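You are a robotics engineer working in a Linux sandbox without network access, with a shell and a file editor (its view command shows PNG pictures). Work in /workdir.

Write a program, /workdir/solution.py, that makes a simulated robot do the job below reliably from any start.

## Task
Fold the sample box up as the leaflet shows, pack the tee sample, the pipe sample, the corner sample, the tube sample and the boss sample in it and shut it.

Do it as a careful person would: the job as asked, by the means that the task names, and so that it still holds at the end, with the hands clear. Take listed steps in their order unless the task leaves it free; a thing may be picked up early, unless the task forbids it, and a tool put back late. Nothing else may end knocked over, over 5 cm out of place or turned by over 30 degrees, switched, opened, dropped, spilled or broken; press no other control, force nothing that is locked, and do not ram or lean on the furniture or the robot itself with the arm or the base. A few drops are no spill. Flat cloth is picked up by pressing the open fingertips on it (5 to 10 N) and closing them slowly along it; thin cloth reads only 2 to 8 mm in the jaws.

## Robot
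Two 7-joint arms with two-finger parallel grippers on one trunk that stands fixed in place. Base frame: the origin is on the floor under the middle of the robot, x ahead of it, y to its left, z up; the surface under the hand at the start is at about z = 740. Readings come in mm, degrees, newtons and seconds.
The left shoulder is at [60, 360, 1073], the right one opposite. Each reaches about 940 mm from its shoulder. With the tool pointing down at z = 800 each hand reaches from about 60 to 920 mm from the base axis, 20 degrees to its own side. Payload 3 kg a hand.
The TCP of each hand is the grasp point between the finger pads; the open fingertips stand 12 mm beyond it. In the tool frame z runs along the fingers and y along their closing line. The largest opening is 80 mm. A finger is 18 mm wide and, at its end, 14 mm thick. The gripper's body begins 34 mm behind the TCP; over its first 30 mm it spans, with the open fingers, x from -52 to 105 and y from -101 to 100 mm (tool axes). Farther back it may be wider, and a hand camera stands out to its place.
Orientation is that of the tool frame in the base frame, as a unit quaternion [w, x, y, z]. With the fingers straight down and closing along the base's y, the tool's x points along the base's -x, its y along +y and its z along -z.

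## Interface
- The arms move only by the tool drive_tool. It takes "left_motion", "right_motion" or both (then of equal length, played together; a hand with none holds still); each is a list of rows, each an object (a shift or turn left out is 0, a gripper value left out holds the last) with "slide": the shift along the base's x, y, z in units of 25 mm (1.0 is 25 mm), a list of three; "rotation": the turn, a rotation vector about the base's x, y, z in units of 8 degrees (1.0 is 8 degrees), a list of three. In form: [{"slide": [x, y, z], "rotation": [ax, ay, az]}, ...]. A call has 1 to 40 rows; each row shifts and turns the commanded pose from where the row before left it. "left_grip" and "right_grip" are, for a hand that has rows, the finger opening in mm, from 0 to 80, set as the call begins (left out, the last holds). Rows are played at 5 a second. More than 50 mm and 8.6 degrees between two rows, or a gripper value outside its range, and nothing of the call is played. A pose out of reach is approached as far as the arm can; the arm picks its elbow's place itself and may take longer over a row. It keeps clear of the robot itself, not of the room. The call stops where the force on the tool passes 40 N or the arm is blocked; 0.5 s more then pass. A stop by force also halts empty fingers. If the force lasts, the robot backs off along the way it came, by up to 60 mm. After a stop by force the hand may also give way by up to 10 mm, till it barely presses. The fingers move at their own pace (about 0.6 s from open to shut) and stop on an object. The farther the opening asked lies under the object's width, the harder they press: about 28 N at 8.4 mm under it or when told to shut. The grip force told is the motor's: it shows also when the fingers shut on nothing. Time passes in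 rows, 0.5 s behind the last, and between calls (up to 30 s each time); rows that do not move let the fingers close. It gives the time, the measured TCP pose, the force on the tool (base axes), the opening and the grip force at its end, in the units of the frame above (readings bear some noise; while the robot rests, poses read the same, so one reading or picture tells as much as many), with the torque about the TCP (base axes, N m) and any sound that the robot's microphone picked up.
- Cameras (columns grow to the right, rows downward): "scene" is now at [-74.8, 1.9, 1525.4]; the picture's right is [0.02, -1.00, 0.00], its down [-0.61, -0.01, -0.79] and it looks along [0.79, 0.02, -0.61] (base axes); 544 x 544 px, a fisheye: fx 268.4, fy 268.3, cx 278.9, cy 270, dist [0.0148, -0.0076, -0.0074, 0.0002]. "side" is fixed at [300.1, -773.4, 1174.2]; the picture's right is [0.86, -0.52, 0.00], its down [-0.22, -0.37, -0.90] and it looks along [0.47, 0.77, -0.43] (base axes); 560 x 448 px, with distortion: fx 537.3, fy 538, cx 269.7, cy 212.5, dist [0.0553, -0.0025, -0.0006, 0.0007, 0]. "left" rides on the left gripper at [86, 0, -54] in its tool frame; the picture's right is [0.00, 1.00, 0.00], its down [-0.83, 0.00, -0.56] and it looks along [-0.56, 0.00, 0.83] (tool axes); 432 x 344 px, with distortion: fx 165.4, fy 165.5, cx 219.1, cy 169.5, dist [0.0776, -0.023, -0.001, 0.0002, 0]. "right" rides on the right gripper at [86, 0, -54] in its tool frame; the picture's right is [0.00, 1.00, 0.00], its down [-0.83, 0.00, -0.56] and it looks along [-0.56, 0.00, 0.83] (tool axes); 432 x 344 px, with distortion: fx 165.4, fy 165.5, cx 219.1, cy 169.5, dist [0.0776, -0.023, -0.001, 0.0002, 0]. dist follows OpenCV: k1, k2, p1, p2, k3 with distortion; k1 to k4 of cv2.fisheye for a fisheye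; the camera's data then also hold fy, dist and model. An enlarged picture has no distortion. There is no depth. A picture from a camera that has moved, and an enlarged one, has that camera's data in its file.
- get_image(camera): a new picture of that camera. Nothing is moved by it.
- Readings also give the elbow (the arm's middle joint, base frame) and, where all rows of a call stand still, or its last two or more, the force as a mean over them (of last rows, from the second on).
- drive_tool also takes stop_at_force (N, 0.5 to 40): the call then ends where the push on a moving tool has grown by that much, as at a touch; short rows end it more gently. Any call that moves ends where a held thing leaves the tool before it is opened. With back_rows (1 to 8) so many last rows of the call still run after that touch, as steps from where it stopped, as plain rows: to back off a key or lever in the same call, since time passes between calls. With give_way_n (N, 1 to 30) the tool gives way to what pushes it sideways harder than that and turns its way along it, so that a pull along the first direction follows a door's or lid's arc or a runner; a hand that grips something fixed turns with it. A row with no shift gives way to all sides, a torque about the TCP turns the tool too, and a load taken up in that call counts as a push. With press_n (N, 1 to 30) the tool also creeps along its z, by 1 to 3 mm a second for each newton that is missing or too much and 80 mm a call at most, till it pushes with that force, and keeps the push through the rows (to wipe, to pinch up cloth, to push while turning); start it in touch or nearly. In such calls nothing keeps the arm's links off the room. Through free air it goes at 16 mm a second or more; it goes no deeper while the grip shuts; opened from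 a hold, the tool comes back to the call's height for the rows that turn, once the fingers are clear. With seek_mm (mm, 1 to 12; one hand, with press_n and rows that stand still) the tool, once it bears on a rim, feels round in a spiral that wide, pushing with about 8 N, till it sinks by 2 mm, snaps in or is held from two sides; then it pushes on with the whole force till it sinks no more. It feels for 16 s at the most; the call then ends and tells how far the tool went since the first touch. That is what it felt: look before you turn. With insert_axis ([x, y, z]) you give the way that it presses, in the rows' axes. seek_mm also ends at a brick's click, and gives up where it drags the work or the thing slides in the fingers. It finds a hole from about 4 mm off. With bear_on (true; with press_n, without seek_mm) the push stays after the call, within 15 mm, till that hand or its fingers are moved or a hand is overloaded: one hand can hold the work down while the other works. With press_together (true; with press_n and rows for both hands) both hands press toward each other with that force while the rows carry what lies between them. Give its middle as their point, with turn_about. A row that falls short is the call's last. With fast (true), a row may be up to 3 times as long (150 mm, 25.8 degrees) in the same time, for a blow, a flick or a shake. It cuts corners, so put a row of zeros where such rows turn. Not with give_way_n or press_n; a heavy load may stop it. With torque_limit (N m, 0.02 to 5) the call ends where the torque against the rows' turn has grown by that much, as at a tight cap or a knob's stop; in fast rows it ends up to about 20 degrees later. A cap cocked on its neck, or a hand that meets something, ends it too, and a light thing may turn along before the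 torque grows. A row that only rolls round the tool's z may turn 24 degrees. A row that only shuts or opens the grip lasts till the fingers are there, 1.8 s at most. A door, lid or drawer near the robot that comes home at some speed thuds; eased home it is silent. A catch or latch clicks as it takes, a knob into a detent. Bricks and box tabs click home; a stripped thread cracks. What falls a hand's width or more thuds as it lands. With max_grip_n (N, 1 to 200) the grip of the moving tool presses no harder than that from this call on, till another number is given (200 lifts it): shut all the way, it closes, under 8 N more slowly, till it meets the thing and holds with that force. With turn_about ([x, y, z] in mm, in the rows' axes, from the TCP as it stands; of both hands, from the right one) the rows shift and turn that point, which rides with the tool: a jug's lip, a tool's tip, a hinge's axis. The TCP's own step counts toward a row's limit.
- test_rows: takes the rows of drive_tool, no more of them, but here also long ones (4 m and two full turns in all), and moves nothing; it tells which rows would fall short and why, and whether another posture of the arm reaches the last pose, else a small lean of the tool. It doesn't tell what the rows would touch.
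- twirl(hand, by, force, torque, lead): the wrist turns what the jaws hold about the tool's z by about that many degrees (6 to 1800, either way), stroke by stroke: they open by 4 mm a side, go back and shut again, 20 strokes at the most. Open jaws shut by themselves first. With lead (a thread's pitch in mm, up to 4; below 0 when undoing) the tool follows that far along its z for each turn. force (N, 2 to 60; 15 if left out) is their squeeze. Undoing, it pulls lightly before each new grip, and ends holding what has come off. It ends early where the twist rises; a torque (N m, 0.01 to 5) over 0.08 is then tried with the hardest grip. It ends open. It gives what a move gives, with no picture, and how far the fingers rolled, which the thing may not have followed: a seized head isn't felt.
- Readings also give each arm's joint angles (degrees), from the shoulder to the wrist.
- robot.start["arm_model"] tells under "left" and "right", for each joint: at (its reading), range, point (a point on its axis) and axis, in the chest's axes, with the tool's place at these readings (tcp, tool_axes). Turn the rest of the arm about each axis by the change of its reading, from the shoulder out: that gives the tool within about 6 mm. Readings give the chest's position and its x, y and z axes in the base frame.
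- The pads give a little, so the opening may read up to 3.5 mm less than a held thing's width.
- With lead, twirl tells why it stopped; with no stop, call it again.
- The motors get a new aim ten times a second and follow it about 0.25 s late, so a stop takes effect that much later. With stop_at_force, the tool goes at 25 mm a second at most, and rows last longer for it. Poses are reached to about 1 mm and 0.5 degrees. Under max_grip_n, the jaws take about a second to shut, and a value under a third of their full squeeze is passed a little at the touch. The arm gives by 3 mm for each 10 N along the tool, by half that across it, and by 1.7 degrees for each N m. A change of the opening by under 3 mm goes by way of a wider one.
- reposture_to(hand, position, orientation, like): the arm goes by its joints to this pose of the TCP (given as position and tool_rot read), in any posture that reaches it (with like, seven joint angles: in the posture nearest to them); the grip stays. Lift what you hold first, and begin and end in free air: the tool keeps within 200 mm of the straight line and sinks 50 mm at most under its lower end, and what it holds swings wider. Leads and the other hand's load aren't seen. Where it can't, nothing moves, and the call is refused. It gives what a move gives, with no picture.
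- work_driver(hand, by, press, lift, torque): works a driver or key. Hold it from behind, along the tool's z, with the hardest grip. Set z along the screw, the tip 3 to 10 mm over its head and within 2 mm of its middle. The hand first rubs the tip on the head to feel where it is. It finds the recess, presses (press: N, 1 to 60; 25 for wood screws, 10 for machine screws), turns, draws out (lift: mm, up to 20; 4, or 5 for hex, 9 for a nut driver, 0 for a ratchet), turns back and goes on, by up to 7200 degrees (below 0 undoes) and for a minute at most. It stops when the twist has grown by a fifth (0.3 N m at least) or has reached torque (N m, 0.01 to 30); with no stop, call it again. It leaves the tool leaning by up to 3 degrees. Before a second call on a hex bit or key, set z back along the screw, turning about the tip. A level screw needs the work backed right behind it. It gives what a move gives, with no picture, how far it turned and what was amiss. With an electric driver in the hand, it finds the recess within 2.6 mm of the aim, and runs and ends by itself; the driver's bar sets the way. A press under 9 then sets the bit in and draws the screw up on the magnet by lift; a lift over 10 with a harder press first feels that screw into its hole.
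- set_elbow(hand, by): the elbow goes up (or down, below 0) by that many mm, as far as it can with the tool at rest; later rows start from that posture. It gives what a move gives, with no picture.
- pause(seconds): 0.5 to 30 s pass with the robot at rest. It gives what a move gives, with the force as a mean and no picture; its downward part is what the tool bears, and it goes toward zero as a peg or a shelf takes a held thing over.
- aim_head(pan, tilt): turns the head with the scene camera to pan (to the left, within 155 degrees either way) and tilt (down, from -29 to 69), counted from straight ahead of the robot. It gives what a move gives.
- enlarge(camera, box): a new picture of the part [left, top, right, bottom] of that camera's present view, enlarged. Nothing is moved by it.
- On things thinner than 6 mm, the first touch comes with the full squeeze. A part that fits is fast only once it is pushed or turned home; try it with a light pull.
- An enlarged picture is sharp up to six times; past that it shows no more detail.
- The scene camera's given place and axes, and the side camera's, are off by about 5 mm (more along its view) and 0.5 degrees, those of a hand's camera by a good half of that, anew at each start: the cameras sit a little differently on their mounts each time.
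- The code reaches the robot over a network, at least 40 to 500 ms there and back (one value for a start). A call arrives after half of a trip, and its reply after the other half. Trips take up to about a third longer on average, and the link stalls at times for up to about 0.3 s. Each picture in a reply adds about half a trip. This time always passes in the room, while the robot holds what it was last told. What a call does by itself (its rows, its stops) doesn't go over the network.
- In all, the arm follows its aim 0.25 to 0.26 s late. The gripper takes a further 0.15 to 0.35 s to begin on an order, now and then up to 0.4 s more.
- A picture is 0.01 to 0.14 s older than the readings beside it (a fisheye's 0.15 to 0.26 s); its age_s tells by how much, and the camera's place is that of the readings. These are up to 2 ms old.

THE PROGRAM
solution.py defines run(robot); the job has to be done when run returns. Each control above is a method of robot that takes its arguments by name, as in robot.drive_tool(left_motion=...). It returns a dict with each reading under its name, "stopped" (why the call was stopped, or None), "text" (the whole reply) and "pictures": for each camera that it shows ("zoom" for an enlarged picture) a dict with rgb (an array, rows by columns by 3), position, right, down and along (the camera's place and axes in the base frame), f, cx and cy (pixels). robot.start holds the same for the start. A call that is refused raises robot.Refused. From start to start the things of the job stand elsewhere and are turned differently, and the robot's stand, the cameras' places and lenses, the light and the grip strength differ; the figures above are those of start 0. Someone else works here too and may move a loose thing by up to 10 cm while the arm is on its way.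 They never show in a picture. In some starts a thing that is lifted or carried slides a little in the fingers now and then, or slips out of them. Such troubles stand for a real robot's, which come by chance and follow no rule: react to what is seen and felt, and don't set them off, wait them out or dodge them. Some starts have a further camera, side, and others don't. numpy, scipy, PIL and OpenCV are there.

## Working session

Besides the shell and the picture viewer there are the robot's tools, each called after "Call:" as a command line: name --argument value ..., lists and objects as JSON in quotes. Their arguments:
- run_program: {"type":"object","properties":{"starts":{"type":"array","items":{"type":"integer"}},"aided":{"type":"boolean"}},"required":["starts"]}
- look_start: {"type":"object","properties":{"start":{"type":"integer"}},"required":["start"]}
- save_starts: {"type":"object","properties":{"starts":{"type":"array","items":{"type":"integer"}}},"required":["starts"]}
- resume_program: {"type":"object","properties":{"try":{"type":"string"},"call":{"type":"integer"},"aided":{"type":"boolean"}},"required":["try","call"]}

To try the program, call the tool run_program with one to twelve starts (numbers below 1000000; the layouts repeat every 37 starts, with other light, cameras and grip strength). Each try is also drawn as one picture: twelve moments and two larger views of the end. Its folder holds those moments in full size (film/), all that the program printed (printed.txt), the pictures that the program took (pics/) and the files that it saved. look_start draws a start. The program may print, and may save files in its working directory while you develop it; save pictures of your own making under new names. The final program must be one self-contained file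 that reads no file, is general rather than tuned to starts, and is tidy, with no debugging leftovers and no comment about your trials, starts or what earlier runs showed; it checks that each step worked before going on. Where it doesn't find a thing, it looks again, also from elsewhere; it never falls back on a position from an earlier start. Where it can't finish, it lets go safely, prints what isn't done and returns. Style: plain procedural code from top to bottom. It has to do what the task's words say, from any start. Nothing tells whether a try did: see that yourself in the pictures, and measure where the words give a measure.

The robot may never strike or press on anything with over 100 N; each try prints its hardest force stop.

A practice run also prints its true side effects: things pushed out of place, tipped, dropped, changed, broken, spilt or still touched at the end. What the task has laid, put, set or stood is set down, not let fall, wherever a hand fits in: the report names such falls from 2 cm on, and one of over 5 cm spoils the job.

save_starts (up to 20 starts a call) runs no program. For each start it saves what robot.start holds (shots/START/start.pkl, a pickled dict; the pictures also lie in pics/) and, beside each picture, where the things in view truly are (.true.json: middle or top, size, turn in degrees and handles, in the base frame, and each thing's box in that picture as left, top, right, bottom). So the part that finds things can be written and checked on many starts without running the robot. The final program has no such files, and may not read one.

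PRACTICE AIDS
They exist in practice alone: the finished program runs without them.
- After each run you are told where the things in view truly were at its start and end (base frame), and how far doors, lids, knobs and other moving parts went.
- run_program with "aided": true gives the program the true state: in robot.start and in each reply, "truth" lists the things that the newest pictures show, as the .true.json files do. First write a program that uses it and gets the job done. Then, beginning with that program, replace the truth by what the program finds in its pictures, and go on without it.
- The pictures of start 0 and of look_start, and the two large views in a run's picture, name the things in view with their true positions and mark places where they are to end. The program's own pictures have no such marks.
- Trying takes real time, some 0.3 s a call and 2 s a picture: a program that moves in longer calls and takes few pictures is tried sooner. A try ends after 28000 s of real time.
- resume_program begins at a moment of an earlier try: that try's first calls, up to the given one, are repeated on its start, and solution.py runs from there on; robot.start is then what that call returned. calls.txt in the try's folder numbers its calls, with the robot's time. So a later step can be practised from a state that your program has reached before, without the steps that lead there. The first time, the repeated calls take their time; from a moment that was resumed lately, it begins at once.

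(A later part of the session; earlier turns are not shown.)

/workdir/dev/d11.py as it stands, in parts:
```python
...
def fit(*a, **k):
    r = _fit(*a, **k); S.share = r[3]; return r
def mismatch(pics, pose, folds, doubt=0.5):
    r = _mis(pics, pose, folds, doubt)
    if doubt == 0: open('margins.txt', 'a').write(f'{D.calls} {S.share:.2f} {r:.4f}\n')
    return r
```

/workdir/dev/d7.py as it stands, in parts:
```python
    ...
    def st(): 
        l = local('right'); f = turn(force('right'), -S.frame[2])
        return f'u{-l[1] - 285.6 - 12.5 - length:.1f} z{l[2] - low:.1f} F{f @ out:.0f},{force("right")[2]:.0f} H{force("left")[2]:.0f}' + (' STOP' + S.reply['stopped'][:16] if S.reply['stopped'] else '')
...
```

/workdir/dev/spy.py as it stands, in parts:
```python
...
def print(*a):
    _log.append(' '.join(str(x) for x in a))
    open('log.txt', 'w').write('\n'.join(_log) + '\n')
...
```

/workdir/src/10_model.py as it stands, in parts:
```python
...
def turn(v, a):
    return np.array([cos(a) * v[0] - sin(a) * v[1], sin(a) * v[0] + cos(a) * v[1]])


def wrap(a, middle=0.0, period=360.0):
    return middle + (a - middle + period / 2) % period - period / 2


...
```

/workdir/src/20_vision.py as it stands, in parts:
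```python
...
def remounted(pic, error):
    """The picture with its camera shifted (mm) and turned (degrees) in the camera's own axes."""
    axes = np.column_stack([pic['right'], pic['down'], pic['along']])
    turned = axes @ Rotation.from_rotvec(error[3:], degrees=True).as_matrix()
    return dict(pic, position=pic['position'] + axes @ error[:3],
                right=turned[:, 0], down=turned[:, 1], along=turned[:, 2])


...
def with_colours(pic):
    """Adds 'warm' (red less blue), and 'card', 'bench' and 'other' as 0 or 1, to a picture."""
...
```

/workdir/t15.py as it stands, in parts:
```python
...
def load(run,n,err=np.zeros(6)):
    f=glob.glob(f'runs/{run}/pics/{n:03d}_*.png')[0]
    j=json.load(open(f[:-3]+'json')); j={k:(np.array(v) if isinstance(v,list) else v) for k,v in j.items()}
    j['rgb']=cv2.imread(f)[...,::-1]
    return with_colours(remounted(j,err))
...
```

Call:
run_program --starts '[101,112,113,114,115,116,117,118,119,120,121,122]' --aided true

```text
start 101: the program ran to its end; ended at 1152 s after 503 calls; force stops 0; side effects: none; picture: runs/072_start101/film.png
truly, at the start (base frame, mm): sample box middle [655.0, -171.0, 741.0], turned -2.0 degrees; tee sample middle [825.0, 211.0, 755.0], turned -133.0 degrees; sample box inside top [655.0, -170.0, 743.0], turned -2.0 degrees; pipe sample middle [540.0, 134.0, 755.0], turned 10.0 degrees; corner sample middle [893.0, 156.0, 755.0], turned -178.0 degrees; tube sample middle [566.0, 206.0, 755.0], turned -105.0 degrees; boss sample middle [671.0, 203.0, 754.0], turned 173.0 degrees; sample box left side middle [538.0, -167.0, 741.0], turned to 0.0 degrees (shut 90.0, open 0.0); sample box back wall middle [659.0, -64.0, 741.0], turned to -0.0 degrees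 (shut 90.0, open 0.0); sample box left back ear middle [542.0, -61.0, 741.0], turned to 0.0 degrees (shut 90.0, open 0.0); sample box front wall middle [651.0, -279.0, 741.0], turned to -0.0 degrees (shut 90.0, open 0.0); sample box left front ear middle [534.0, -275.0, 741.0], turned to -0.0 degrees (shut 90.0, open 0.0); sample box wall top middle [650.0, -308.0, 741.0], turned to -0.0 degrees (shut 90.0, open 0.0); sample box right side middle [772.0, -176.0, 741.0], turned to 0.0 degrees (shut 90.0, open 0.0); sample box right back ear middle [776.0, -69.0, 741.0], turned to 0.0 degrees (shut 90.0, open 0.0); sample box lid middle [662.0, 38.0, 741.0], turned to 0.0 degrees (shut 90.0, open 0.0)
truly, at the end (base frame, mm): sample box middle [604.0, 20.0, 741.0], turned -179.0 degrees; tee sample middle [551.0, 50.0, 758.0], turned -89.0 degrees; sample box inside top [604.0, 18.0, 743.0], turned -179.0 degrees; pipe sample middle [634.0, -9.0, 758.0], turned -53.0 degrees; corner sample middle [640.0, 53.0, 758.0], turned -89.0 degrees; tube sample middle [573.0, -11.0, 758.0], turned -89.0 degrees; boss sample middle [597.0, 51.0, 757.0], turned -179.0 degrees
truly, parts that move: sample box left side turns from 90 (shut) to 0 (open) degrees: 0 at the start, 0 to 142.4 on the way, 90.2 at the end; sample box back wall turns from 90 (shut) to 0 (open) degrees: -0 at the start, -1 to 90.5 on the way, 87.5 at the end; sample box left back ear turns from 90 (shut) to 0 (open) degrees: 0 at the start, -17.1 to 155.9 on the way, 89.5 at the end; sample box front wall turns from 90 (shut) to 0 (open) degrees: -0 at the start, -0.1 to 90.7 on the way, 89.5 at the end; sample box left front ear turns from 90 (shut) to 0 (open) degrees: -0 at the start, -17.1 to 154.9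 on the way, 89.6 at the end; sample box wall top turns from 90 (shut) to 0 (open) degrees: -0 at the start, -0.2 to 97.3 on the way, 82 at the end; sample box right side turns from 90 (shut) to 0 (open) degrees: 0 at the start, 0 to 143.8 on the way, 89.3 at the end; sample box right back ear turns from 90 (shut) to 0 (open) degrees: 0 at the start, -20.9 to 154.5 on the way, 89.6 at the end

start 112: the program ran to its end; ended at 1282 s after 524 calls; force stops 0; side effects: none; picture: runs/072_start112/film.png
truly, at the start (base frame, mm): sample box middle [530.0, -255.0, 741.0], turned -150.0 degrees; tee sample middle [543.0, 31.0, 755.0], turned 95.0 degrees; sample box inside top [531.0, -256.0, 743.0], turned -150.0 degrees; pipe sample middle [542.0, 239.0, 755.0], turned -90.0 degrees; corner sample middle [421.0, 83.0, 755.0], turned 9.0 degrees; tube sample middle [744.0, -72.0, 755.0], turned -19.0 degrees; boss sample middle [622.0, 95.0, 754.0], turned 119.0 degrees; sample box back wall middle [583.0, -348.0, 741.0], turned to -0.0 degrees (shut 90.0, open 0.0); sample box right back ear middle [481.0, -406.0, 741.0], turned to 0.0 degrees (shut 90.0, open 0.0); sample box right side middle [428.0, -313.0, 741.0], turned to 0.0 degrees (shut 90.0, open 0.0); sample box left back ear middle [684.0, -290.0, 741.0], turned to 0.0 degrees (shut 90.0, open 0.0); sample box lid middle [634.0, -437.0, 741.0], turned to 0.0 degrees (shut 90.0, open 0.0); sample box left side middle [631.0, -197.0, 741.0], turned to 0.0 degrees (shut 90.0, open 0.0); sample box front wall middle [476.0, -162.0, 741.0], turned to -0.0 degrees (shut 90.0, open 0.0); sample box right lid wing middle [543.0, -492.0, 741.0], turned to 0.0 degrees (shut 90.0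, open 0.0); sample box left lid wing middle [728.0, -387.0, 741.0], turned to 0.0 degrees (shut 90.0, open 0.0)
truly, at the end (base frame, mm): sample box middle [452.0, 20.0, 741.0], turned -179.0 degrees; tee sample middle [399.0, 49.0, 758.0], turned 91.0 degrees; sample box inside top [452.0, 19.0, 743.0], turned -179.0 degrees; pipe sample middle [482.0, -12.0, 758.0], turned -129.0 degrees; corner sample middle [516.0, 51.0, 758.0], turned 91.0 degrees; tube sample middle [419.0, -9.0, 758.0], turned 90.0 degrees; boss sample middle [446.0, 49.0, 757.0], turned -179.0 degrees
truly, parts that move: sample box back wall turns from 90 (shut) to 0 (open) degrees: -0 at the start, -0.2 to 90.5 on the way, 87.5 at the end; sample box right back ear turns from 90 (shut) to 0 (open) degrees: 0 at the start, -14.5 to 155.1 on the way, 89.4 at the end; sample box right side turns from 90 (shut) to 0 (open) degrees: 0 at the start, 0 to 141.6 on the way, 89.2 at the end; sample box left back ear turns from 90 (shut) to 0 (open) degrees: 0 at the start, -22.4 to 154.4 on the way, 89.5 at the end; sample box lid turns from 90 (shut) to 0 (open) degrees: 0 at the start, -0.9 to 91.6 on the way, 91.6 at the end; sample box left side turns from 90 (shut) to 0 (open) degrees: 0 at the start, 0 to 144.3 on the way, 90.3 at the end; sample box front wall turns from 90 (shut) to 0 (open) degrees: -0 at the start, -0.4 to 90.9 on the way, 89.5 at the end; sample box right lid wing turns from 90 (shut) to 0 (open) degrees: 0 at the start, 0 to 158.8 on the way, 92 at the end

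start 113: the program ran to its end; ended at 1178 s after 477 calls; force stops 0; side effects: none; picture: runs/072_start113/film.png
truly, at the start (base frame, mm): sample box middle [638.0, -90.0, 741.0], turned -173.0 degrees; tee sample middle [695.0, 250.0, 755.0], turned 92.0 degrees; sample box inside top [638.0, -91.0, 743.0], turned -173.0 degrees; pipe sample middle [737.0, 113.0, 755.0], turned -80.0 degrees; corner sample middle [636.0, 353.0, 755.0], turned -105.0 degrees; tube sample middle [458.0, 249.0, 755.0], turned 82.0 degrees; boss sample middle [535.0, 204.0, 754.0], turned 155.0 degrees; sample box right back ear middle [535.0, -210.0, 741.0], turned to 0.0 degrees (shut 90.0, open 0.0); sample box right side middle [522.0, -104.0, 741.0], turned to 0.0 degrees (shut 90.0, open 0.0); sample box back wall middle [651.0, -196.0, 741.0], turned to -0.0 degrees (shut 90.0, open 0.0); sample box right lid wing middle [558.0, -314.0, 741.0], turned to 0.0 degrees (shut 90.0, open 0.0); sample box lid middle [664.0, -297.0, 741.0], turned to 0.0 degrees (shut 90.0, open 0.0); sample box right front ear middle [508.0, 3.0, 741.0], turned to -0.0 degrees (shut 90.0, open 0.0); sample box front wall middle [624.0, 17.0, 741.0], turned to -0.0 degrees (shut 90.0, open 0.0); sample box left back ear middle [767.0, -181.0, 741.0], turned to 0.0 degrees (shut 90.0, open 0.0); sample box left side middle [754.0, -75.0, 741.0], turned to 0.0 degrees (shut 90.0, open 0.0)
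truly, at the end (base frame, mm): sample box middle [502.0, 20.0, 741.0], turned -179.0 degrees; tee sample middle [449.0, 51.0, 758.0], turned 91.0 degrees; sample box inside top [502.0, 18.0, 743.0], turned -179.0 degrees; pipe sample middle [532.0, -10.0, 758.0], turned -97.0 degrees; corner sample middle [537.0, 51.0, 758.0], turned -89.0 degrees; tube sample middle [469.0, -10.0, 758.0], turned 91.0 degrees; boss sample middle [497.0, 49.0, 757.0], turned -180.0 degrees
truly, parts that move: sample box right back ear turns from 90 (shut) to 0 (open) degrees: 0 at the start, -21.4 to 155.5 on the way, 89.7 at the end; sample box right side turns from 90 (shut) to 0 (open) degrees: 0 at the start, 0 to 144 on the way, 89.5 at the end; sample box back wall turns from 90 (shut) to 0 (open) degrees: -0 at the start, -0.4 to 90.5 on the way, 87.6 at the end; sample box right lid wing turns from 90 (shut) to 0 (open) degrees: 0 at the start, 0 to 156.5 on the way, 90.3 at the end; sample box lid turns from 90 (shut) to 0 (open) degrees: 0 at the start, -1.1 to 93.5 on the way, 93.5 at the end; sample box right front ear turns from 90 (shut) to 0 (open) degrees: -0 at the start, -21.4 to 154.4 on the way, 89.6 at the end; sample box front wall turns from 90 (shut) to 0 (open) degrees: -0 at the start, -1.8 to 90.6 on the way, 89.5 at the end; sample box left back ear turns from 90 (shut) to 0 (open) degrees: 0 at the start, -21.6 to 154.5 on the way, 89.5 at the end

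start 114: the program ran to its end; ended at 1151 s after 489 calls; force stops 0; side effects: none; picture: runs/072_start114/film.png
truly, at the start (base frame, mm): sample box middle [625.0, -304.0, 741.0], turned -179.0 degrees; tee sample middle [511.0, 68.0, 755.0], turned -11.0 degrees; sample box inside top [625.0, -306.0, 743.0], turned -179.0 degrees; pipe sample middle [721.0, 168.0, 755.0], turned -43.0 degrees; corner sample middle [592.0, 18.0, 755.0], turned -5.0 degrees; tube sample middle [435.0, 1.0, 755.0], turned -98.0 degrees; boss sample middle [642.0, 137.0, 754.0], turned -4.0 degrees; sample box right front ear middle [507.0, -199.0, 741.0], turned to -0.0 degrees (shut 90.0, open 0.0); sample box right side middle [508.0, -306.0, 741.0], turned to 0.0 degrees (shut 90.0, open 0.0); sample box front wall middle [624.0, -197.0, 741.0], turned to -0.0 degrees (shut 90.0, open 0.0); sample box wall top middle [623.0, -168.0, 741.0], turned to -0.0 degrees (shut 90.0, open 0.0); sample box inner wall middle [623.0, -140.0, 741.0], turned to -0.0 degrees (shut 90.0, open 0.0); sample box right back ear middle [510.0, -413.0, 741.0], turned to 0.0 degrees (shut 90.0, open 0.0); sample box back wall middle [627.0, -412.0, 741.0], turned to -0.0 degrees (shut 90.0, open 0.0); sample box left front ear middle [741.0, -195.0, 741.0], turned to -0.0 degrees (shut 90.0, open 0.0); sample box left side middle [743.0, -302.0, 741.0], turned to 0.0 degrees (shut 90.0, open 0.0)
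truly, at the end (base frame, mm): sample box middle [503.0, 21.0, 741.0], turned -179.0 degrees; tee sample middle [451.0, 52.0, 758.0], turned 91.0 degrees; sample box inside top [503.0, 19.0, 743.0], turned -179.0 degrees; pipe sample middle [532.0, -7.0, 758.0], turned -36.0 degrees; corner sample middle [566.0, 53.0, 758.0], turned 91.0 degrees; tube sample middle [470.0, -10.0, 758.0], turned -90.0 degrees; boss sample middle [497.0, 51.0, 757.0], turned 0.0 degrees
truly, parts that move: sample box right front ear turns from 90 (shut) to 0 (open) degrees: -0 at the start, -20.5 to 155.2 on the way, 89.6 at the end; sample box right side turns from 90 (shut) to 0 (open) degrees: 0 at the start, 0 to 143.6 on the way, 89.3 at the end; sample box front wall turns from 90 (shut) to 0 (open) degrees: -0 at the start, -0 to 90.7 on the way, 89.5 at the end; sample box wall top turns from 90 (shut) to 0 (open) degrees: -0 at the start, -0.2 to 97.5 on the way, 81.5 at the end; sample box inner wall turns from 90 (shut) to 0 (open) degrees: -0 at the start, -0 to 109.3 on the way, 97.6 at the end; sample box right back ear turns from 90 (shut) to 0 (open) degrees: 0 at the start, -20.4 to 154.7 on the way, 89.4 at the end; sample box back wall turns from 90 (shut) to 0 (open) degrees: -0 at the start, -1.9 to 90.5 on the way, 87.5 at the end; sample box left front ear turns from 90 (shut) to 0 (open) degrees: -0 at the start, -20 to 154.9 on the way, 89.6 at the end

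start 115: the program ran to its end; ended at 1339 s after 535 calls; force stops 0; side effects: none; picture: runs/072_start115/film.png
truly, at the start (base frame, mm): sample box middle [579.0, -86.0, 741.0], turned -168.0 degrees; tee sample middle [595.0, 139.0, 755.0], turned -89.0 degrees; sample box inside top [580.0, -87.0, 743.0], turned -168.0 degrees; pipe sample middle [737.0, 60.0, 755.0], turned 162.0 degrees; corner sample middle [826.0, 79.0, 755.0], turned 135.0 degrees; tube sample middle [678.0, 182.0, 755.0], turned -99.0 degrees; boss sample middle [563.0, 221.0, 754.0], turned 105.0 degrees; sample box inner wall middle [546.0, 75.0, 741.0], turned to -0.0 degrees (shut 90.0, open 0.0); sample box right side middle [465.0, -110.0, 741.0], turned to 0.0 degrees (shut 90.0, open 0.0); sample box right back ear middle [487.0, -214.0, 741.0], turned to 0.0 degrees (shut 90.0, open 0.0); sample box back wall middle [601.0, -191.0, 741.0], turned to -0.0 degrees (shut 90.0, open 0.0); sample box wall top middle [552.0, 48.0, 741.0], turned to -0.0 degrees (shut 90.0, open 0.0); sample box right front ear middle [443.0, -4.0, 741.0], turned to -0.0 degrees (shut 90.0, open 0.0); sample box front wall middle [558.0, 19.0, 741.0], turned to -0.0 degrees (shut 90.0, open 0.0); sample box left front ear middle [672.0, 43.0, 741.0], turned to -0.0 degrees (shut 90.0, open 0.0); sample box left side middle [694.0, -62.0, 741.0], turned to 0.0 degrees (shut 90.0, open 0.0)
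truly, at the end (base frame, mm): sample box middle [503.0, 18.0, 741.0], turned -180.0 degrees; tee sample middle [450.0, 46.0, 758.0], turned -89.0 degrees; sample box inside top [503.0, 16.0, 743.0], turned -180.0 degrees; pipe sample middle [531.0, -12.0, 758.0], turned -102.0 degrees; corner sample middle [566.0, 50.0, 758.0], turned 91.0 degrees; tube sample middle [470.0, -15.0, 758.0], turned -90.0 degrees; boss sample middle [496.0, 46.0, 757.0], turned 94.0 degrees
truly, parts that move: sample box inner wall turns from 90 (shut) to 0 (open) degrees: -0 at the start, -0 to 108.6 on the way, 99.1 at the end; sample box right side turns from 90 (shut) to 0 (open) degrees: 0 at the start, 0 to 140.6 on the way, 89.3 at the end; sample box right back ear turns from 90 (shut) to 0 (open) degrees: 0 at the start, -12.5 to 155.6 on the way, 89.6 at the end; sample box back wall turns from 90 (shut) to 0 (open) degrees: -0 at the start, -1.7 to 90.5 on the way, 87.5 at the end; sample box wall top turns from 90 (shut) to 0 (open) degrees: -0 at the start, -0.2 to 96.6 on the way, 80 at the end; sample box right front ear turns from 90 (shut) to 0 (open) degrees: -0 at the start, -12.5 to 154.6 on the way, 89.6 at the end; sample box front wall turns from 90 (shut) to 0 (open) degrees: -0 at the start, -0 to 90.9 on the way, 89.5 at the end; sample box left front ear turns from 90 (shut) to 0 (open) degrees: -0 at the start, -20.8 to 154.9 on the way, 89.6 at the end

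start 116: the program ran to its end; ended at 1088 s after 472 calls; force stops 0; side effects: none; picture: runs/072_start116/film.png
truly, at the start (base frame, mm): sample box middle [588.0, -163.0, 741.0], turned 149.0 degrees; tee sample middle [467.0, 293.0, 755.0], turned 113.0 degrees; sample box inside top [588.0, -164.0, 743.0], turned 149.0 degrees; pipe sample middle [635.0, 157.0, 755.0], turned -98.0 degrees; corner sample middle [689.0, 85.0, 755.0], turned -143.0 degrees; tube sample middle [441.0, 49.0, 755.0], turned -23.0 degrees; boss sample middle [493.0, 128.0, 754.0], turned -62.0 degrees; sample box back wall middle [533.0, -255.0, 741.0], turned to -0.0 degrees (shut 90.0, open 0.0); sample box left back ear middle [634.0, -314.0, 741.0], turned to 0.0 degrees (shut 90.0, open 0.0); sample box left side middle [689.0, -223.0, 741.0], turned to 0.0 degrees (shut 90.0, open 0.0); sample box lid middle [481.0, -342.0, 741.0], turned to 0.0 degrees (shut 90.0, open 0.0); sample box right back ear middle [433.0, -194.0, 741.0], turned to 0.0 degrees (shut 90.0, open 0.0); sample box right side middle [488.0, -102.0, 741.0], turned to 0.0 degrees (shut 90.0, open 0.0); sample box left lid wing middle [570.0, -400.0, 741.0], turned to 0.0 degrees (shut 90.0, open 0.0); sample box front wall middle [644.0, -71.0, 741.0], turned to -0.0 degrees (shut 90.0, open 0.0); sample box right lid wing middle [388.0, -290.0, 741.0], turned to 0.0 degrees (shut 90.0, open 0.0)
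truly, at the end (base frame, mm): sample box middle [503.0, 20.0, 741.0], turned -179.0 degrees; tee sample middle [452.0, 46.0, 758.0], turned 91.0 degrees; sample box inside top [503.0, 18.0, 743.0], turned -179.0 degrees; pipe sample middle [532.0, -9.0, 758.0], turned -1.0 degrees; corner sample middle [538.0, 50.0, 758.0], turned -89.0 degrees; tube sample middle [472.0, -13.0, 758.0], turned 91.0 degrees; boss sample middle [497.0, 49.0, 757.0], turned 0.0 degrees
truly, parts that move: sample box back wall turns from 90 (shut) to 0 (open) degrees: -0 at the start, -0.9 to 90.5 on the way, 87.5 at the end; sample box left back ear turns from 90 (shut) to 0 (open) degrees: 0 at the start, -19.3 to 155.3 on the way, 89.5 at the end; sample box left side turns from 90 (shut) to 0 (open) degrees: 0 at the start, 0 to 143.2 on the way, 90.4 at the end; sample box lid turns from 90 (shut) to 0 (open) degrees: 0 at the start, -0.9 to 92.5 on the way, 92.5 at the end; sample box right back ear turns from 90 (shut) to 0 (open) degrees: 0 at the start, -20.7 to 155.7 on the way, 89.4 at the end; sample box right side turns from 90 (shut) to 0 (open) degrees: 0 at the start, 0 to 143.7 on the way, 89.3 at the end; sample box left lid wing turns from 90 (shut) to 0 (open) degrees: 0 at the start, 0 to 166.1 on the way, 90 at the end; sample box front wall turns from 90 (shut) to 0 (open) degrees: -0 at the start, -0 to 90.7 on the way, 89.5 at the end

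start 117: the program ran to its end; ended at 1228 s after 496 calls; force stops 0; side effects: none; picture: runs/072_start117/film.png
truly, at the start (base frame, mm): sample box middle [601.0, -142.0, 741.0], turned -25.0 degrees; tee sample middle [468.0, 93.0, 755.0], turned 7.0 degrees; sample box inside top [602.0, -141.0, 743.0], turned -25.0 degrees; pipe sample middle [606.0, 371.0, 755.0], turned -121.0 degrees; corner sample middle [540.0, 196.0, 755.0], turned 118.0 degrees; tube sample middle [458.0, 171.0, 755.0], turned -4.0 degrees; boss sample middle [605.0, 212.0, 754.0], turned -172.0 degrees; sample box front wall middle [556.0, -240.0, 741.0], turned to 0.0 degrees (shut 90.0, open 0.0); sample box right side middle [708.0, -192.0, 741.0], turned to 0.0 degrees (shut 90.0, open 0.0); sample box wall top middle [544.0, -266.0, 741.0], turned to -0.0 degrees (shut 90.0, open 0.0); sample box right front ear middle [662.0, -289.0, 741.0], turned to -0.0 degrees (shut 90.0, open 0.0); sample box back wall middle [647.0, -45.0, 741.0], turned to 0.0 degrees (shut 90.0, open 0.0); sample box inner wall middle [531.0, -291.0, 741.0], turned to -0.0 degrees (shut 90.0, open 0.0); sample box left side middle [495.0, -93.0, 741.0], turned to 0.0 degrees (shut 90.0, open 0.0); sample box right back ear middle [753.0, -96.0, 741.0], turned to 0.0 degrees (shut 90.0, open 0.0); sample box left front ear middle [450.0, -190.0, 741.0], turned to -0.0 degrees (shut 90.0, open 0.0)
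truly, at the end (base frame, mm): sample box middle [502.0, 21.0, 741.0], turned -179.0 degrees; tee sample middle [451.0, 49.0, 758.0], turned 91.0 degrees; sample box inside top [502.0, 20.0, 743.0], turned -179.0 degrees; pipe sample middle [533.0, -9.0, 758.0], turned -33.0 degrees; corner sample middle [566.0, 51.0, 758.0], turned 91.0 degrees; tube sample middle [471.0, -10.0, 758.0], turned 90.0 degrees; boss sample middle [498.0, 51.0, 757.0], turned -180.0 degrees
truly, parts that move: sample box front wall turns from 90 (shut) to 0 (open) degrees: 0 at the start, 0 to 90.7 on the way, 89.5 at the end; sample box right side turns from 90 (shut) to 0 (open) degrees: 0 at the start, 0 to 144.7 on the way, 89.2 at the end; sample box wall top turns from 90 (shut) to 0 (open) degrees: -0 at the start, -0.1 to 97.5 on the way, 82 at the end; sample box right front ear turns from 90 (shut) to 0 (open) degrees: -0 at the start, -23.6 to 154.7 on the way, 89.6 at the end; sample box back wall turns from 90 (shut) to 0 (open) degrees: 0 at the start, -0.8 to 90.5 on the way, 87.5 at the end; sample box inner wall turns from 90 (shut) to 0 (open) degrees: -0 at the start, -0 to 108.9 on the way, 97.1 at the end; sample box left side turns from 90 (shut) to 0 (open) degrees: 0 at the start, 0 to 144.2 on the way, 90.1 at the end; sample box right back ear turns from 90 (shut) to 0 (open) degrees: 0 at the start, -23.5 to 154.4 on the way, 89.5 at the end

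start 118: the program ran to its end; ended at 1205 s after 484 calls; force stops 0; side effects: none; picture: runs/072_start118/film.png
truly, at the start (base frame, mm): sample box middle [716.0, -190.0, 741.0], turned 160.0 degrees; tee sample middle [683.0, 40.0, 755.0], turned -8.0 degrees; sample box inside top [715.0, -192.0, 743.0], turned 160.0 degrees; pipe sample middle [817.0, 3.0, 755.0], turned -165.0 degrees; corner sample middle [828.0, 136.0, 755.0], turned 167.0 degrees; tube sample middle [630.0, 150.0, 755.0], turned 68.0 degrees; boss sample middle [741.0, 129.0, 754.0], turned 73.0 degrees; sample box right back ear middle [570.0, -251.0, 741.0], turned to 0.0 degrees (shut 90.0, open 0.0); sample box back wall middle [680.0, -291.0, 741.0], turned to -0.0 degrees (shut 90.0, open 0.0); sample box right side middle [605.0, -151.0, 741.0], turned to 0.0 degrees (shut 90.0, open 0.0); sample box right lid wing middle [544.0, -354.0, 741.0], turned to 0.0 degrees (shut 90.0, open 0.0); sample box lid middle [645.0, -387.0, 741.0], turned to 0.0 degrees (shut 90.0, open 0.0); sample box left back ear middle [790.0, -330.0, 741.0], turned to 0.0 degrees (shut 90.0, open 0.0); sample box right front ear middle [642.0, -50.0, 741.0], turned to -0.0 degrees (shut 90.0, open 0.0); sample box front wall middle [752.0, -89.0, 741.0], turned to -0.0 degrees (shut 90.0, open 0.0); sample box lid flap middle [612.0, -479.0, 741.0], turned to 0.0 degrees (shut 90.0, open 0.0)
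truly, at the end (base frame, mm): sample box middle [602.0, 18.0, 741.0], turned -179.0 degrees; tee sample middle [548.0, 47.0, 758.0], turned 91.0 degrees; sample box inside top [602.0, 16.0, 743.0], turned -179.0 degrees; pipe sample middle [630.0, -12.0, 758.0], turned -145.0 degrees; corner sample middle [637.0, 46.0, 758.0], turned -89.0 degrees; tube sample middle [568.0, -13.0, 758.0], turned 91.0 degrees; boss sample middle [596.0, 47.0, 757.0], turned 91.0 degrees
truly, parts that move: sample box right back ear turns from 90 (shut) to 0 (open) degrees: 0 at the start, -14.5 to 155.1 on the way, 89.6 at the end; sample box back wall turns from 90 (shut) to 0 (open) degrees: -0 at the start, -0.8 to 90.5 on the way, 87.4 at the end; sample box right side turns from 90 (shut) to 0 (open) degrees: 0 at the start, 0 to 141.6 on the way, 89.2 at the end; sample box right lid wing turns from 90 (shut) to 0 (open) degrees: 0 at the start, 0 to 157.6 on the way, 90.8 at the end; sample box lid turns from 90 (shut) to 0 (open) degrees: 0 at the start, -0.8 to 91.6 on the way, 91.6 at the end; sample box left back ear turns from 90 (shut) to 0 (open) degrees: 0 at the start, -18.8 to 154.2 on the way, 89.5 at the end; sample box right front ear turns from 90 (shut) to 0 (open) degrees: -0 at the start, -14.6 to 156 on the way, 89.6 at the end; sample box front wall turns from 90 (shut) to 0 (open) degrees: -0 at the start, -0.3 to 90.9 on the way, 89.6 at the end

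start 119: the program ran to its end; ended at 1034 s after 469 calls; force stops 0; side effects: none; picture: runs/072_start119/film.png
truly, at the start (base frame, mm): sample box middle [617.0, -108.0, 741.0], turned -152.0 degrees; tee sample middle [569.0, 293.0, 755.0], turned 105.0 degrees; sample box inside top [617.0, -110.0, 743.0], turned -152.0 degrees; pipe sample middle [870.0, 105.0, 755.0], turned 86.0 degrees; corner sample middle [801.0, 279.0, 755.0], turned 107.0 degrees; tube sample middle [731.0, 193.0, 755.0], turned 90.0 degrees; boss sample middle [598.0, 130.0, 754.0], turned -25.0 degrees; sample box right side middle [513.0, -163.0, 741.0], turned to 0.0 degrees (shut 90.0, open 0.0); sample box right front ear middle [463.0, -68.0, 741.0], turned to -0.0 degrees (shut 90.0, open 0.0); sample box front wall middle [567.0, -13.0, 741.0], turned to -0.0 degrees (shut 90.0, open 0.0); sample box right back ear middle [563.0, -257.0, 741.0], turned to 0.0 degrees (shut 90.0, open 0.0); sample box back wall middle [667.0, -203.0, 741.0], turned to -0.0 degrees (shut 90.0, open 0.0); sample box wall top middle [553.0, 12.0, 741.0], turned to -0.0 degrees (shut 90.0, open 0.0); sample box inner wall middle [540.0, 37.0, 741.0], turned to -0.0 degrees (shut 90.0, open 0.0); sample box left side middle [720.0, -54.0, 741.0], turned to 0.0 degrees (shut 90.0, open 0.0); sample box left front ear middle [670.0, 41.0, 741.0], turned to -0.0 degrees (shut 90.0, open 0.0)
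truly, at the end (base frame, mm): sample box middle [551.0, 21.0, 741.0], turned -180.0 degrees; tee sample middle [498.0, 48.0, 758.0], turned 90.0 degrees; sample box inside top [551.0, 19.0, 743.0], turned -180.0 degrees; pipe sample middle [580.0, -15.0, 758.0], turned 22.0 degrees; corner sample middle [614.0, 45.0, 758.0], turned 91.0 degrees; tube sample middle [519.0, -10.0, 758.0], turned 91.0 degrees; boss sample middle [544.0, 45.0, 757.0], turned 0.0 degrees
truly, parts that move: sample box right side turns from 90 (shut) to 0 (open) degrees: 0 at the start, 0 to 140.6 on the way, 89.2 at the end; sample box right front ear turns from 90 (shut) to 0 (open) degrees: -0 at the start, -12.4 to 155.5 on the way, 89.6 at the end; sample box front wall turns from 90 (shut) to 0 (open) degrees: -0 at the start, -0.2 to 90.8 on the way, 89.5 at the end; sample box right back ear turns from 90 (shut) to 0 (open) degrees: 0 at the start, -12.4 to 155 on the way, 89.6 at the end; sample box back wall turns from 90 (shut) to 0 (open) degrees: -0 at the start, -1.5 to 90.5 on the way, 87.5 at the end; sample box wall top turns from 90 (shut) to 0 (open) degrees: -0 at the start, -0.1 to 97.1 on the way, 80.1 at the end; sample box inner wall turns from 90 (shut) to 0 (open) degrees: -0 at the start, -0 to 109.3 on the way, 99 at the end; sample box left side turns from 90 (shut) to 0 (open) degrees: 0 at the start, 0 to 143.9 on the way, 90.2 at the end

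start 120: the program ran to its end; ended at 1216 s after 470 calls; force stops 0; side effects: none; picture: runs/072_start120/film.png
truly, at the start (base frame, mm): sample box middle [545.0, -192.0, 741.0], turned -162.0 degrees; tee sample middle [755.0, 213.0, 755.0], turned -74.0 degrees; sample box inside top [546.0, -193.0, 743.0], turned -162.0 degrees; pipe sample middle [716.0, 53.0, 755.0], turned -126.0 degrees; corner sample middle [483.0, 185.0, 755.0], turned -148.0 degrees; tube sample middle [535.0, 87.0, 755.0], turned 119.0 degrees; boss sample middle [554.0, 163.0, 754.0], turned -125.0 degrees; sample box left side middle [657.0, -155.0, 741.0], turned to 0.0 degrees (shut 90.0, open 0.0); sample box left back ear middle [690.0, -256.0, 741.0], turned to 0.0 degrees (shut 90.0, open 0.0); sample box back wall middle [579.0, -293.0, 741.0], turned to -0.0 degrees (shut 90.0, open 0.0); sample box left front ear middle [623.0, -53.0, 741.0], turned to -0.0 degrees (shut 90.0, open 0.0); sample box front wall middle [512.0, -90.0, 741.0], turned to -0.0 degrees (shut 90.0, open 0.0); sample box wall top middle [503.0, -62.0, 741.0], turned to -0.0 degrees (shut 90.0, open 0.0); sample box right side middle [434.0, -229.0, 741.0], turned to 0.0 degrees (shut 90.0, open 0.0); sample box left lid wing middle [714.0, -360.0, 741.0], turned to 0.0 degrees (shut 90.0, open 0.0); sample box lid middle [612.0, -390.0, 741.0], turned to 0.0 degrees (shut 90.0, open 0.0)
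truly, at the end (base frame, mm): sample box middle [503.0, 21.0, 741.0], turned -179.0 degrees; tee sample middle [451.0, 48.0, 758.0], turned -89.0 degrees; sample box inside top [503.0, 20.0, 743.0], turned -179.0 degrees; pipe sample middle [534.0, -9.0, 758.0], turned -126.0 degrees; corner sample middle [539.0, 50.0, 758.0], turned -89.0 degrees; tube sample middle [474.0, -10.0, 758.0], turned 91.0 degrees; boss sample middle [497.0, 52.0, 757.0], turned -90.0 degrees
truly, parts that move: sample box left side turns from 90 (shut) to 0 (open) degrees: 0 at the start, 0 to 142.9 on the way, 89.8 at the end; sample box left back ear turns from 90 (shut) to 0 (open) degrees: 0 at the start, -18.4 to 155.7 on the way, 89.5 at the end; sample box back wall turns from 90 (shut) to 0 (open) degrees: -0 at the start, -2.8 to 90.5 on the way, 87.5 at the end; sample box left front ear turns from 90 (shut) to 0 (open) degrees: -0 at the start, -18.4 to 154.7 on the way, 89.6 at the end; sample box front wall turns from 90 (shut) to 0 (open) degrees: -0 at the start, -0.1 to 90.6 on the way, 89.5 at the end; sample box wall top turns from 90 (shut) to 0 (open) degrees: -0 at the start, -0.2 to 97.2 on the way, 81.6 at the end; sample box right side turns from 90 (shut) to 0 (open) degrees: 0 at the start, 0 to 143.1 on the way, 89.2 at the end; sample box left lid wing turns from 90 (shut) to 0 (open) degrees: 0 at the start, 0 to 165.4 on the way, 90.1 at the end

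start 121: the program ran to its end; ended at 1166 s after 467 calls; force stops 0; side effects: none; picture: runs/072_start121/film.png
truly, at the start (base frame, mm): sample box middle [580.0, -180.0, 741.0], turned -178.0 degrees; tee sample middle [473.0, 99.0, 755.0], turned 21.0 degrees; sample box inside top [580.0, -182.0, 743.0], turned -178.0 degrees; pipe sample middle [426.0, 270.0, 755.0], turned 73.0 degrees; corner sample middle [703.0, 52.0, 755.0], turned 73.0 degrees; tube sample middle [616.0, 116.0, 755.0], turned -82.0 degrees; boss sample middle [539.0, 154.0, 754.0], turned 12.0 degrees; sample box right side middle [463.0, -185.0, 741.0], turned to 0.0 degrees (shut 90.0, open 0.0); sample box right back ear middle [468.0, -292.0, 741.0], turned to 0.0 degrees (shut 90.0, open 0.0); sample box back wall middle [584.0, -288.0, 741.0], turned to -0.0 degrees (shut 90.0, open 0.0); sample box right front ear middle [458.0, -78.0, 741.0], turned to -0.0 degrees (shut 90.0, open 0.0); sample box front wall middle [575.0, -73.0, 741.0], turned to -0.0 degrees (shut 90.0, open 0.0); sample box right lid wing middle [482.0, -397.0, 741.0], turned to 0.0 degrees (shut 90.0, open 0.0); sample box wall top middle [574.0, -44.0, 741.0], turned to -0.0 degrees (shut 90.0, open 0.0); sample box lid middle [589.0, -390.0, 741.0], turned to 0.0 degrees (shut 90.0, open 0.0); sample box inner wall middle [573.0, -16.0, 741.0], turned to -0.0 degrees (shut 90.0, open 0.0)
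truly, at the end (base frame, mm): sample box middle [453.0, 22.0, 741.0], turned -180.0 degrees; tee sample middle [400.0, 50.0, 758.0], turned 91.0 degrees; sample box inside top [453.0, 20.0, 743.0], turned -180.0 degrees; pipe sample middle [483.0, -9.0, 758.0], turned 166.0 degrees; corner sample middle [515.0, 53.0, 758.0], turned 91.0 degrees; tube sample middle [420.0, -10.0, 758.0], turned -89.0 degrees; boss sample middle [447.0, 50.0, 757.0], turned 0.0 degrees
truly, parts that move: sample box right side turns from 90 (shut) to 0 (open) degrees: 0 at the start, 0 to 141.6 on the way, 89.2 at the end; sample box right back ear turns from 90 (shut) to 0 (open) degrees: 0 at the start, -14.6 to 155.1 on the way, 89.4 at the end; sample box back wall turns from 90 (shut) to 0 (open) degrees: -0 at the start, -1.7 to 90.5 on the way, 87.5 at the end; sample box right front ear turns from 90 (shut) to 0 (open) degrees: -0 at the start, -14.6 to 155.4 on the way, 89.6 at the end; sample box front wall turns from 90 (shut) to 0 (open) degrees: -0 at the start, -0.5 to 90.9 on the way, 89.5 at the end; sample box right lid wing turns from 90 (shut) to 0 (open) degrees: 0 at the start, 0 to 159.2 on the way, 91.6 at the end; sample box wall top turns from 90 (shut) to 0 (open) degrees: -0 at the start, -0.1 to 96.4 on the way, 81.2 at the end; sample box lid turns from 90 (shut) to 0 (open) degrees: 0 at the start, -0.7 to 91.5 on the way, 91.5 at the end

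start 122: the program ran to its end; ended at 1068 s after 476 calls; force stops 0; side effects: none; picture: runs/072_start122/film.png
truly, at the start (base frame, mm): sample box middle [663.0, -128.0, 741.0], turned -169.0 degrees; tee sample middle [593.0, 220.0, 755.0], turned 122.0 degrees; sample box inside top [663.0, -129.0, 743.0], turned -169.0 degrees; pipe sample middle [604.0, 100.0, 755.0], turned 138.0 degrees; corner sample middle [726.0, 157.0, 755.0], turned -55.0 degrees; tube sample middle [789.0, 94.0, 755.0], turned 98.0 degrees; boss sample middle [590.0, 329.0, 754.0], turned 9.0 degrees; sample box right side middle [548.0, -150.0, 741.0], turned to 0.0 degrees (shut 90.0, open 0.0); sample box back wall middle [683.0, -233.0, 741.0], turned to -0.0 degrees (shut 90.0, open 0.0); sample box right back ear middle [568.0, -255.0, 741.0], turned to 0.0 degrees (shut 90.0, open 0.0); sample box front wall middle [643.0, -22.0, 741.0], turned to -0.0 degrees (shut 90.0, open 0.0); sample box right front ear middle [528.0, -44.0, 741.0], turned to -0.0 degrees (shut 90.0, open 0.0); sample box left side middle [778.0, -106.0, 741.0], turned to 0.0 degrees (shut 90.0, open 0.0); sample box lid middle [702.0, -333.0, 741.0], turned to 0.0 degrees (shut 90.0, open 0.0); sample box right lid wing middle [598.0, -357.0, 741.0], turned to 0.0 degrees (shut 90.0, open 0.0); sample box wall top middle [637.0, 6.0, 741.0], turned to -0.0 degrees (shut 90.0, open 0.0)
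truly, at the end (base frame, mm): sample box middle [603.0, 21.0, 741.0], turned -179.0 degrees; tee sample middle [552.0, 53.0, 758.0], turned 91.0 degrees; sample box inside top [603.0, 19.0, 743.0], turned -179.0 degrees; pipe sample middle [634.0, -10.0, 758.0], turned 84.0 degrees; corner sample middle [640.0, 51.0, 758.0], turned -90.0 degrees; tube sample middle [570.0, -9.0, 758.0], turned 91.0 degrees; boss sample middle [599.0, 52.0, 757.0], turned 0.0 degrees
truly, parts that move: sample box right side turns from 90 (shut) to 0 (open) degrees: 0 at the start, 0 to 141.8 on the way, 89.3 at the end; sample box back wall turns from 90 (shut) to 0 (open) degrees: -0 at the start, -0.4 to 90.5 on the way, 87.5 at the end; sample box right back ear turns from 90 (shut) to 0 (open) degrees: 0 at the start, -15 to 155.6 on the way, 89.6 at the end; sample box front wall turns from 90 (shut) to 0 (open) degrees: -0 at the start, -0.1 to 90.7 on the way, 89.5 at the end; sample box right front ear turns from 90 (shut) to 0 (open) degrees: -0 at the start, -15 to 155.4 on the way, 89.6 at the end; sample box left side turns from 90 (shut) to 0 (open) degrees: 0 at the start, 0 to 142.7 on the way, 90.3 at the end; sample box lid turns from 90 (shut) to 0 (open) degrees: 0 at the start, -0.9 to 92.6 on the way, 92.6 at the end; sample box right lid wing turns from 90 (shut) to 0 (open) degrees: 0 at the start, 0 to 156.4 on the way, 89.8 at the end
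```

```bash
cd /workdir; cp -r src old/src_072; python3 b2.py 072 | cut -c1-420; python3 t16.py 072 2>/dev/null; cat runs/072_start*/margins.txt | sort -k2 -n | head -4;  cat runs/072_start*/margins.txt | sort -k3 -n | tail -4; for d in runs/072_start*; do grep "packed \[" $d/log.txt | awk '{printf "%s ", $NF}'; echo; done
```

```text
101 fs82 ns83 f55 fw96 nw90 |lid: shut True b=88 l=90 <The box is folded, packed and shut.> <t=1150>
112 ns82 fs84 f54 fw96 nw93 |room: <[58] row 1 (left): the held thing left the tool> <RETRY> |samples: <[374] row 2 (left): the held thing left the tool> <RETRY> |lid: shut True b=88 l=90 <The box is folded, packed and shut.> <t=1280>
113 ns84 fs84 f55 fw98 nw92 |lid: shut True b=87 l=90 <The box is folded, packed and shut.> <t=1176>
114 ns83 fs83 f56 fw98 nw93 |lid: shut True b=88 l=90 <The box is folded, packed and shut.> <t=1149>
115 ns82 fs84 f54 fw99 nw93 |samples: <[295] row 10 (left): the held thing left the tool> <RETRY> <[338] row 1 (left): the held thing left the tool> <RETRY> |lid: shut True b=89 l=90 <The box is folded, packed and shut.> <t=1337>
116 ns83 fs83 f57 fw98 nw92 |lid: shut True b=87 l=90 <The box is folded, packed and shut.> <t=1086>
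117 fs84 ns84 f54 fw97 nw96 |samples: <packing the samples: the left jaws read 0.1 mm> |lid: shut True b=86 l=91 <The box is folded, packed and shut.> <t=1226>
118 ns82 fs83 f56 fw98 nw92 |lid: shut True b=88 l=91 <The box is folded, packed and shut.> <t=1202>
119 ns81 fs83 f53 fw97 nw91 |lid: shut True b=90 l=90 <The box is folded, packed and shut.> <t=1033>
120 ns83 fs83 f56 fw98 nw92 |samples: <packing the samples: the left jaws read 0.0 mm> |lid: shut True b=88 l=90 <The box is folded, packed and shut.> <t=1214>
121 ns82 fs84 f55 fw98 nw93 |lid: shut True b=87 l=91 <The box is folded, packed and shut.> <t=1164>
122 ns82 fs83 f55 fw97 nw91 |lid: shut True b=87 l=91 <The box is folded, packed and shut.> <t=1067>
24 median (90.4, 78.0) true [-9. -8. -7. -1. -1.]
(80.2, 68.9, False, 'far front ear', -8, '072_start121', 3, [0.0, 11.0, 45.0, 57.0, 80.0])
(82.1, 82.1, False, 'far front ear', -5, '072_start122', 3, [11.0, 0.0, 38.0, 54.0, 82.0])
(83.7, 79.4, False, 'far front ear', -7, '072_start114', 3, [0.0, 4.0, 41.0, 56.0, 84.0])
(84.9, 63.1, False, 'far front ear', -8, '072_start117', 3, [0.0, 22.0, 58.0, 67.0, 85.0])
(84.9, 75.9, False, 'far front ear', -8, '072_start119', 3, [0.0, 9.0, 45.0, 59.0, 85.0])
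(85.2, 85.2, False, 'far front ear', -5, '072_start101', 3, [18.0, 0.0, 37.0, 54.0, 85.0])
24 median (38.3, 38.3) true [90. 90. 91. 91. 92.]
(26.9, 26.9, True, 'near front ear', 91, '072_start114', 3, [49.0, 56.0, 48.0, 27.0, 0.0])
(28.0, 28.0, True, 'near front ear', 92, '072_start118', 3, [51.0, 58.0, 50.0, 28.0, 0.0])
(28.2, 28.2, True, 'near front ear', 91, '072_start120', 3, [53.0, 58.0, 50.0, 28.0, 0.0])
(28.6, 28.6, True, 'near front ear', 91, '072_start119', 3, [52.0, 58.0, 49.0, 29.0, 0.0])
(28.9, 28.9, True, 'near front ear', 91, '072_start121', 3, [52.0, 58.0, 50.0, 29.0, 0.0])
(30.8, 30.8, True, 'near front ear', 91, '072_start122', 3, [53.0, 61.0, 53.0, 31.0, 0.0])
179 0.58 0.0123
153 0.60 0.0116
145 0.61 0.0059
163 0.61 0.0210
179 0.58 0.0123
165 0.62 0.0137
160 0.62 0.0164
163 0.61 0.0210
0 1512 3233 4735 6777 8488 
0 1484 3466 4777 4853 6846 8545 
0 1602 3294 4958 7128 8967 
0 2036 3561 5301 7324 8779 
0 0 1464 1479 3017 4415 6213 8092 
0 1482 3557 5176 6932 8705 
0 1435 1404 3060 5049 6382 7782 
0 1722 3323 5089 7287 9214 
0 1965 3327 5238 6721 8100 
0 0 1511 3503 5026 6783 8491 
0 1798 3326 5491 7085 8597 
0 1522 3078 5135 6786 8640 
```

```bash
cd /workdir && cat > t17.py <<'E'
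import glob,pickle,re,sys,numpy as np
n=0;seen=set()
for run in sorted(glob.glob('runs/0[5-9]*_start*')):
    try: log=open(run+'/log.txt').read()
    except: continue
    n+=1
    step=''
    for l in log.split('\n'):
        if l.startswith('##'): step=l.split()[1]
        m=re.match(r'\s+\[(\d+)\].*row (\d+) \((\w+) hand\): the held thing left',l)
        if not m or step not in ('making','packing'): continue
        c=int(m[1]); fs=sorted(glob.glob(run+'/p*.pkl'))
        bef=[f for f in fs if int(f.split('/p')[-1][:4])<c][-3:]; aft=[f for f in fs if int(f.split('/p')[-1][:4])>c][:4]
        def T(fs):
            t={}
            for f in fs:
                d=pickle.load(open(f,'rb')); t.update({k:v for k,v in d['truth'].items() if k.endswith(' sample')})
            return t,d['state']
        (a,st),(b,_)=T([f for f in fs if int(f.split('/p')[-1][:4])<c][-8:]),T(aft)
        ks=[k for k in a if k in b]
        k=max(ks,key=lambda k:np.linalg.norm(np.array(a[k]['centre'])-b[k]['centre']))
        print(run[5:],step,'row',m[2],k,'moved',round(np.linalg.norm(np.array(a[k]['centre'])-b[k]['centre'])),'box-rel',(np.array(b[k]['centre'][:2])-st['box'][:2]).round(),'z',round(b[k]['centre'][2]),'tilt',b[k].get('tilt'))
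print(n)
E
python3 t17.py; python3 -c "
import json
t=json.load(open('shots/0/pics/000_scene.true.json'))
t=t.get('things',t) if isinstance(t,dict) else t
for x in t:
    if x['name'].endswith(' sample'): print(x['name'],x.get('size'))
"
```

```text
053_start26 making row 5 tube sample moved 2 box-rel [-240.  194.] z 755 tilt 0
053_start26 making row 2 tee sample moved 1 box-rel [-246.  323.] z 755 tilt 0
053_start26 packing row 10 pipe sample moved 36 box-rel [190.  86.] z 755 tilt 0
053_start6 packing row 8 tube sample moved 21 box-rel [197. 248.] z 755 tilt 0
060_start0 packing row 5 tube sample moved 6 box-rel [-36. 256.] z 755 tilt 0
060_start27 packing row 3 tee sample moved 9 box-rel [215. 197.] z 755 tilt 0
062_start15 making row 9 pipe sample moved 63 box-rel [-125.  327.] z 755 tilt 0
062_start18 packing row 10 pipe sample moved 52 box-rel [120. 206.] z 755 tilt 0
062_start18 packing row 13 tee sample moved 113 box-rel [133. 117.] z 755 tilt 0
062_start24 packing row 11 corner sample moved 82 box-rel [181. 181.] z 755 tilt 0
063_start29 making row 1 boss sample moved 176 box-rel [-33. 486.] z 754 tilt 0
063_start35 packing row 1 tee sample moved 1 box-rel [216. 155.] z 755 tilt 0
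063_start35 packing row 7 boss sample moved 4 box-rel [252.  82.] z 754 tilt 0
063_start6 packing row 1 corner sample moved 17 box-rel [271. 200.] z 755 tilt 0
064_start21 making row 8 tube sample moved 32 box-rel [ 37. 304.] z 755 tilt 0
068_start25 making row 1 tube sample moved 5 box-rel [-116.  473.] z 755 tilt 0
068_start25 packing row 8 corner sample moved 6 box-rel [194. 313.] z 755 tilt 0
068_start6 making row 1 boss sample moved 1 box-rel [  6. 356.] z 754 tilt 0
072_start112 making row 1 tee sample moved 4 box-rel [ 18. 285.] z 755 tilt 0
072_start112 packing row 2 boss sample moved 1 box-rel [218. -77.] z 754 tilt 0
072_start115 packing row 10 pipe sample moved 53 box-rel [  1. 202.] z 755 tilt 0
072_start115 packing row 1 tube sample moved 6 box-rel [136. 252.] z 755 tilt 0
89
tee sample [44.0, 38.0, 30.0]
pipe sample [42.0, 42.0, 30.0]
corner sample [44.0, 32.0, 30.0]
tube sample [46.0, 30.0, 30.0]
boss sample [40.0, 40.0, 28.0]
```

```bash
cd /workdir && cat > t18.py <<'E'
import glob,pickle,sys,cv2,re,numpy as np
from multiprocessing import Pool
exec(''.join(open(f).read() for f in sorted(glob.glob('src/*.py'))))
def one(run):
    rng=np.random.default_rng(1); out=[]
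    calls=[int(l.split()[0]) for l in open(run+'/margins.txt')]
    for c in calls[::3]:
        fs=[f'{run}/p{k:04d}_right.pkl' for k in (c-2,c)]
        try: ds=[pickle.load(open(f,'rb')) for f in fs]
        except Exception: continue
        st=ds[-1]['state']
        pics=[with_colours(remounted(dict(d['pic'],rgb=cv2.imread(f[:-3]+'png')[...,::-1]),st['mount']['right'])) for d,f in zip(ds,fs)]
        T={}
        for d in ds: T.update(d['truth'])
        if 'sample box' not in T: continue
        t=np.array([*T['sample box']['centre'][:2],wrap(T['sample box']['yaw']-180)])
        nxt=[f for f in sorted(glob.glob(run+'/p*.pkl')) if int(f.split('/p')[-1][:4])>c][0]
        folds=pickle.load(open(nxt,'rb'))['state']['folds']
        for r in (20,40,80):
            pose=t+[*turn((r,0),rng.uniform(0,360)),rng.uniform(-15,15)]; f=folds
            for _ in range(2): pose,f,_,share=fit(pics,pose,f,[n for n in f if f[n] and n.endswith(('side','wing','flap'))])
            out.append((round(np.linalg.norm((pose-t)[:2]),1),round(abs(wrap(pose[2]-t[2])),1),round(share,2),round(float(mismatch(pics,pose,f,0)),3),r,c))
    return out
with Pool(4) as p: R=np.array(sum(p.map(one,sorted(glob.glob('runs/072_start*'))[:8]),[]))
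np.set_printoptions(suppress=True)
bad=R[(R[:,0]>4)|(R[:,1]>2)]; good=R[(R[:,0]<=4)&(R[:,1]<=2)]
print(len(good),len(bad)); print(bad[np.argsort(-bad[:,2])][:8]); print(bad[np.argsort(bad[:,3])][:8]); print(good[np.argsort(good[:,2])][:5])
E
nproc; timeout 550 python3 t18.py
```

```text
2
125 94
[[ 12.5     0.1     0.51    0.026  40.    232.   ]
 [  9.9     0.4     0.49    0.053  40.    202.   ]
 [ 17.5     0.4     0.46    0.05   40.    218.   ]
 [ 22.      0.4     0.42    0.089  40.    216.   ]
 [ 20.2     0.3     0.39    0.086  40.    224.   ]
 [ 45.2     0.5     0.27    0.457  80.    265.   ]
 [ 48.      0.5     0.26    0.47   80.    258.   ]
 [ 47.8     0.4     0.24    0.465  80.    273.   ]]
[[ 12.5     0.1     0.51    0.026  40.    232.   ]
 [ 17.5     0.4     0.46    0.05   40.    218.   ]
 [  9.9     0.4     0.49    0.053  40.    202.   ]
 [ 24.8     7.1     0.13    0.071  80.    152.   ]
 [ 20.2     0.3     0.39    0.086  40.    224.   ]
 [ 22.      0.4     0.42    0.089  40.    216.   ]
 [ 27.8     7.1     0.17    0.092  80.    307.   ]
 [100.2     1.4     0.22    0.102  80.    144.   ]]
[[  2.      0.3     0.37    0.424  20.    445.   ]
 [  0.4     0.5     0.38    0.41   20.    468.   ]
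 [  1.7     0.3     0.38    0.394  20.    457.   ]
 [  0.4     0.5     0.38    0.41   40.    468.   ]
 [  2.1     0.3     0.38    0.423  40.    445.   ]]
```

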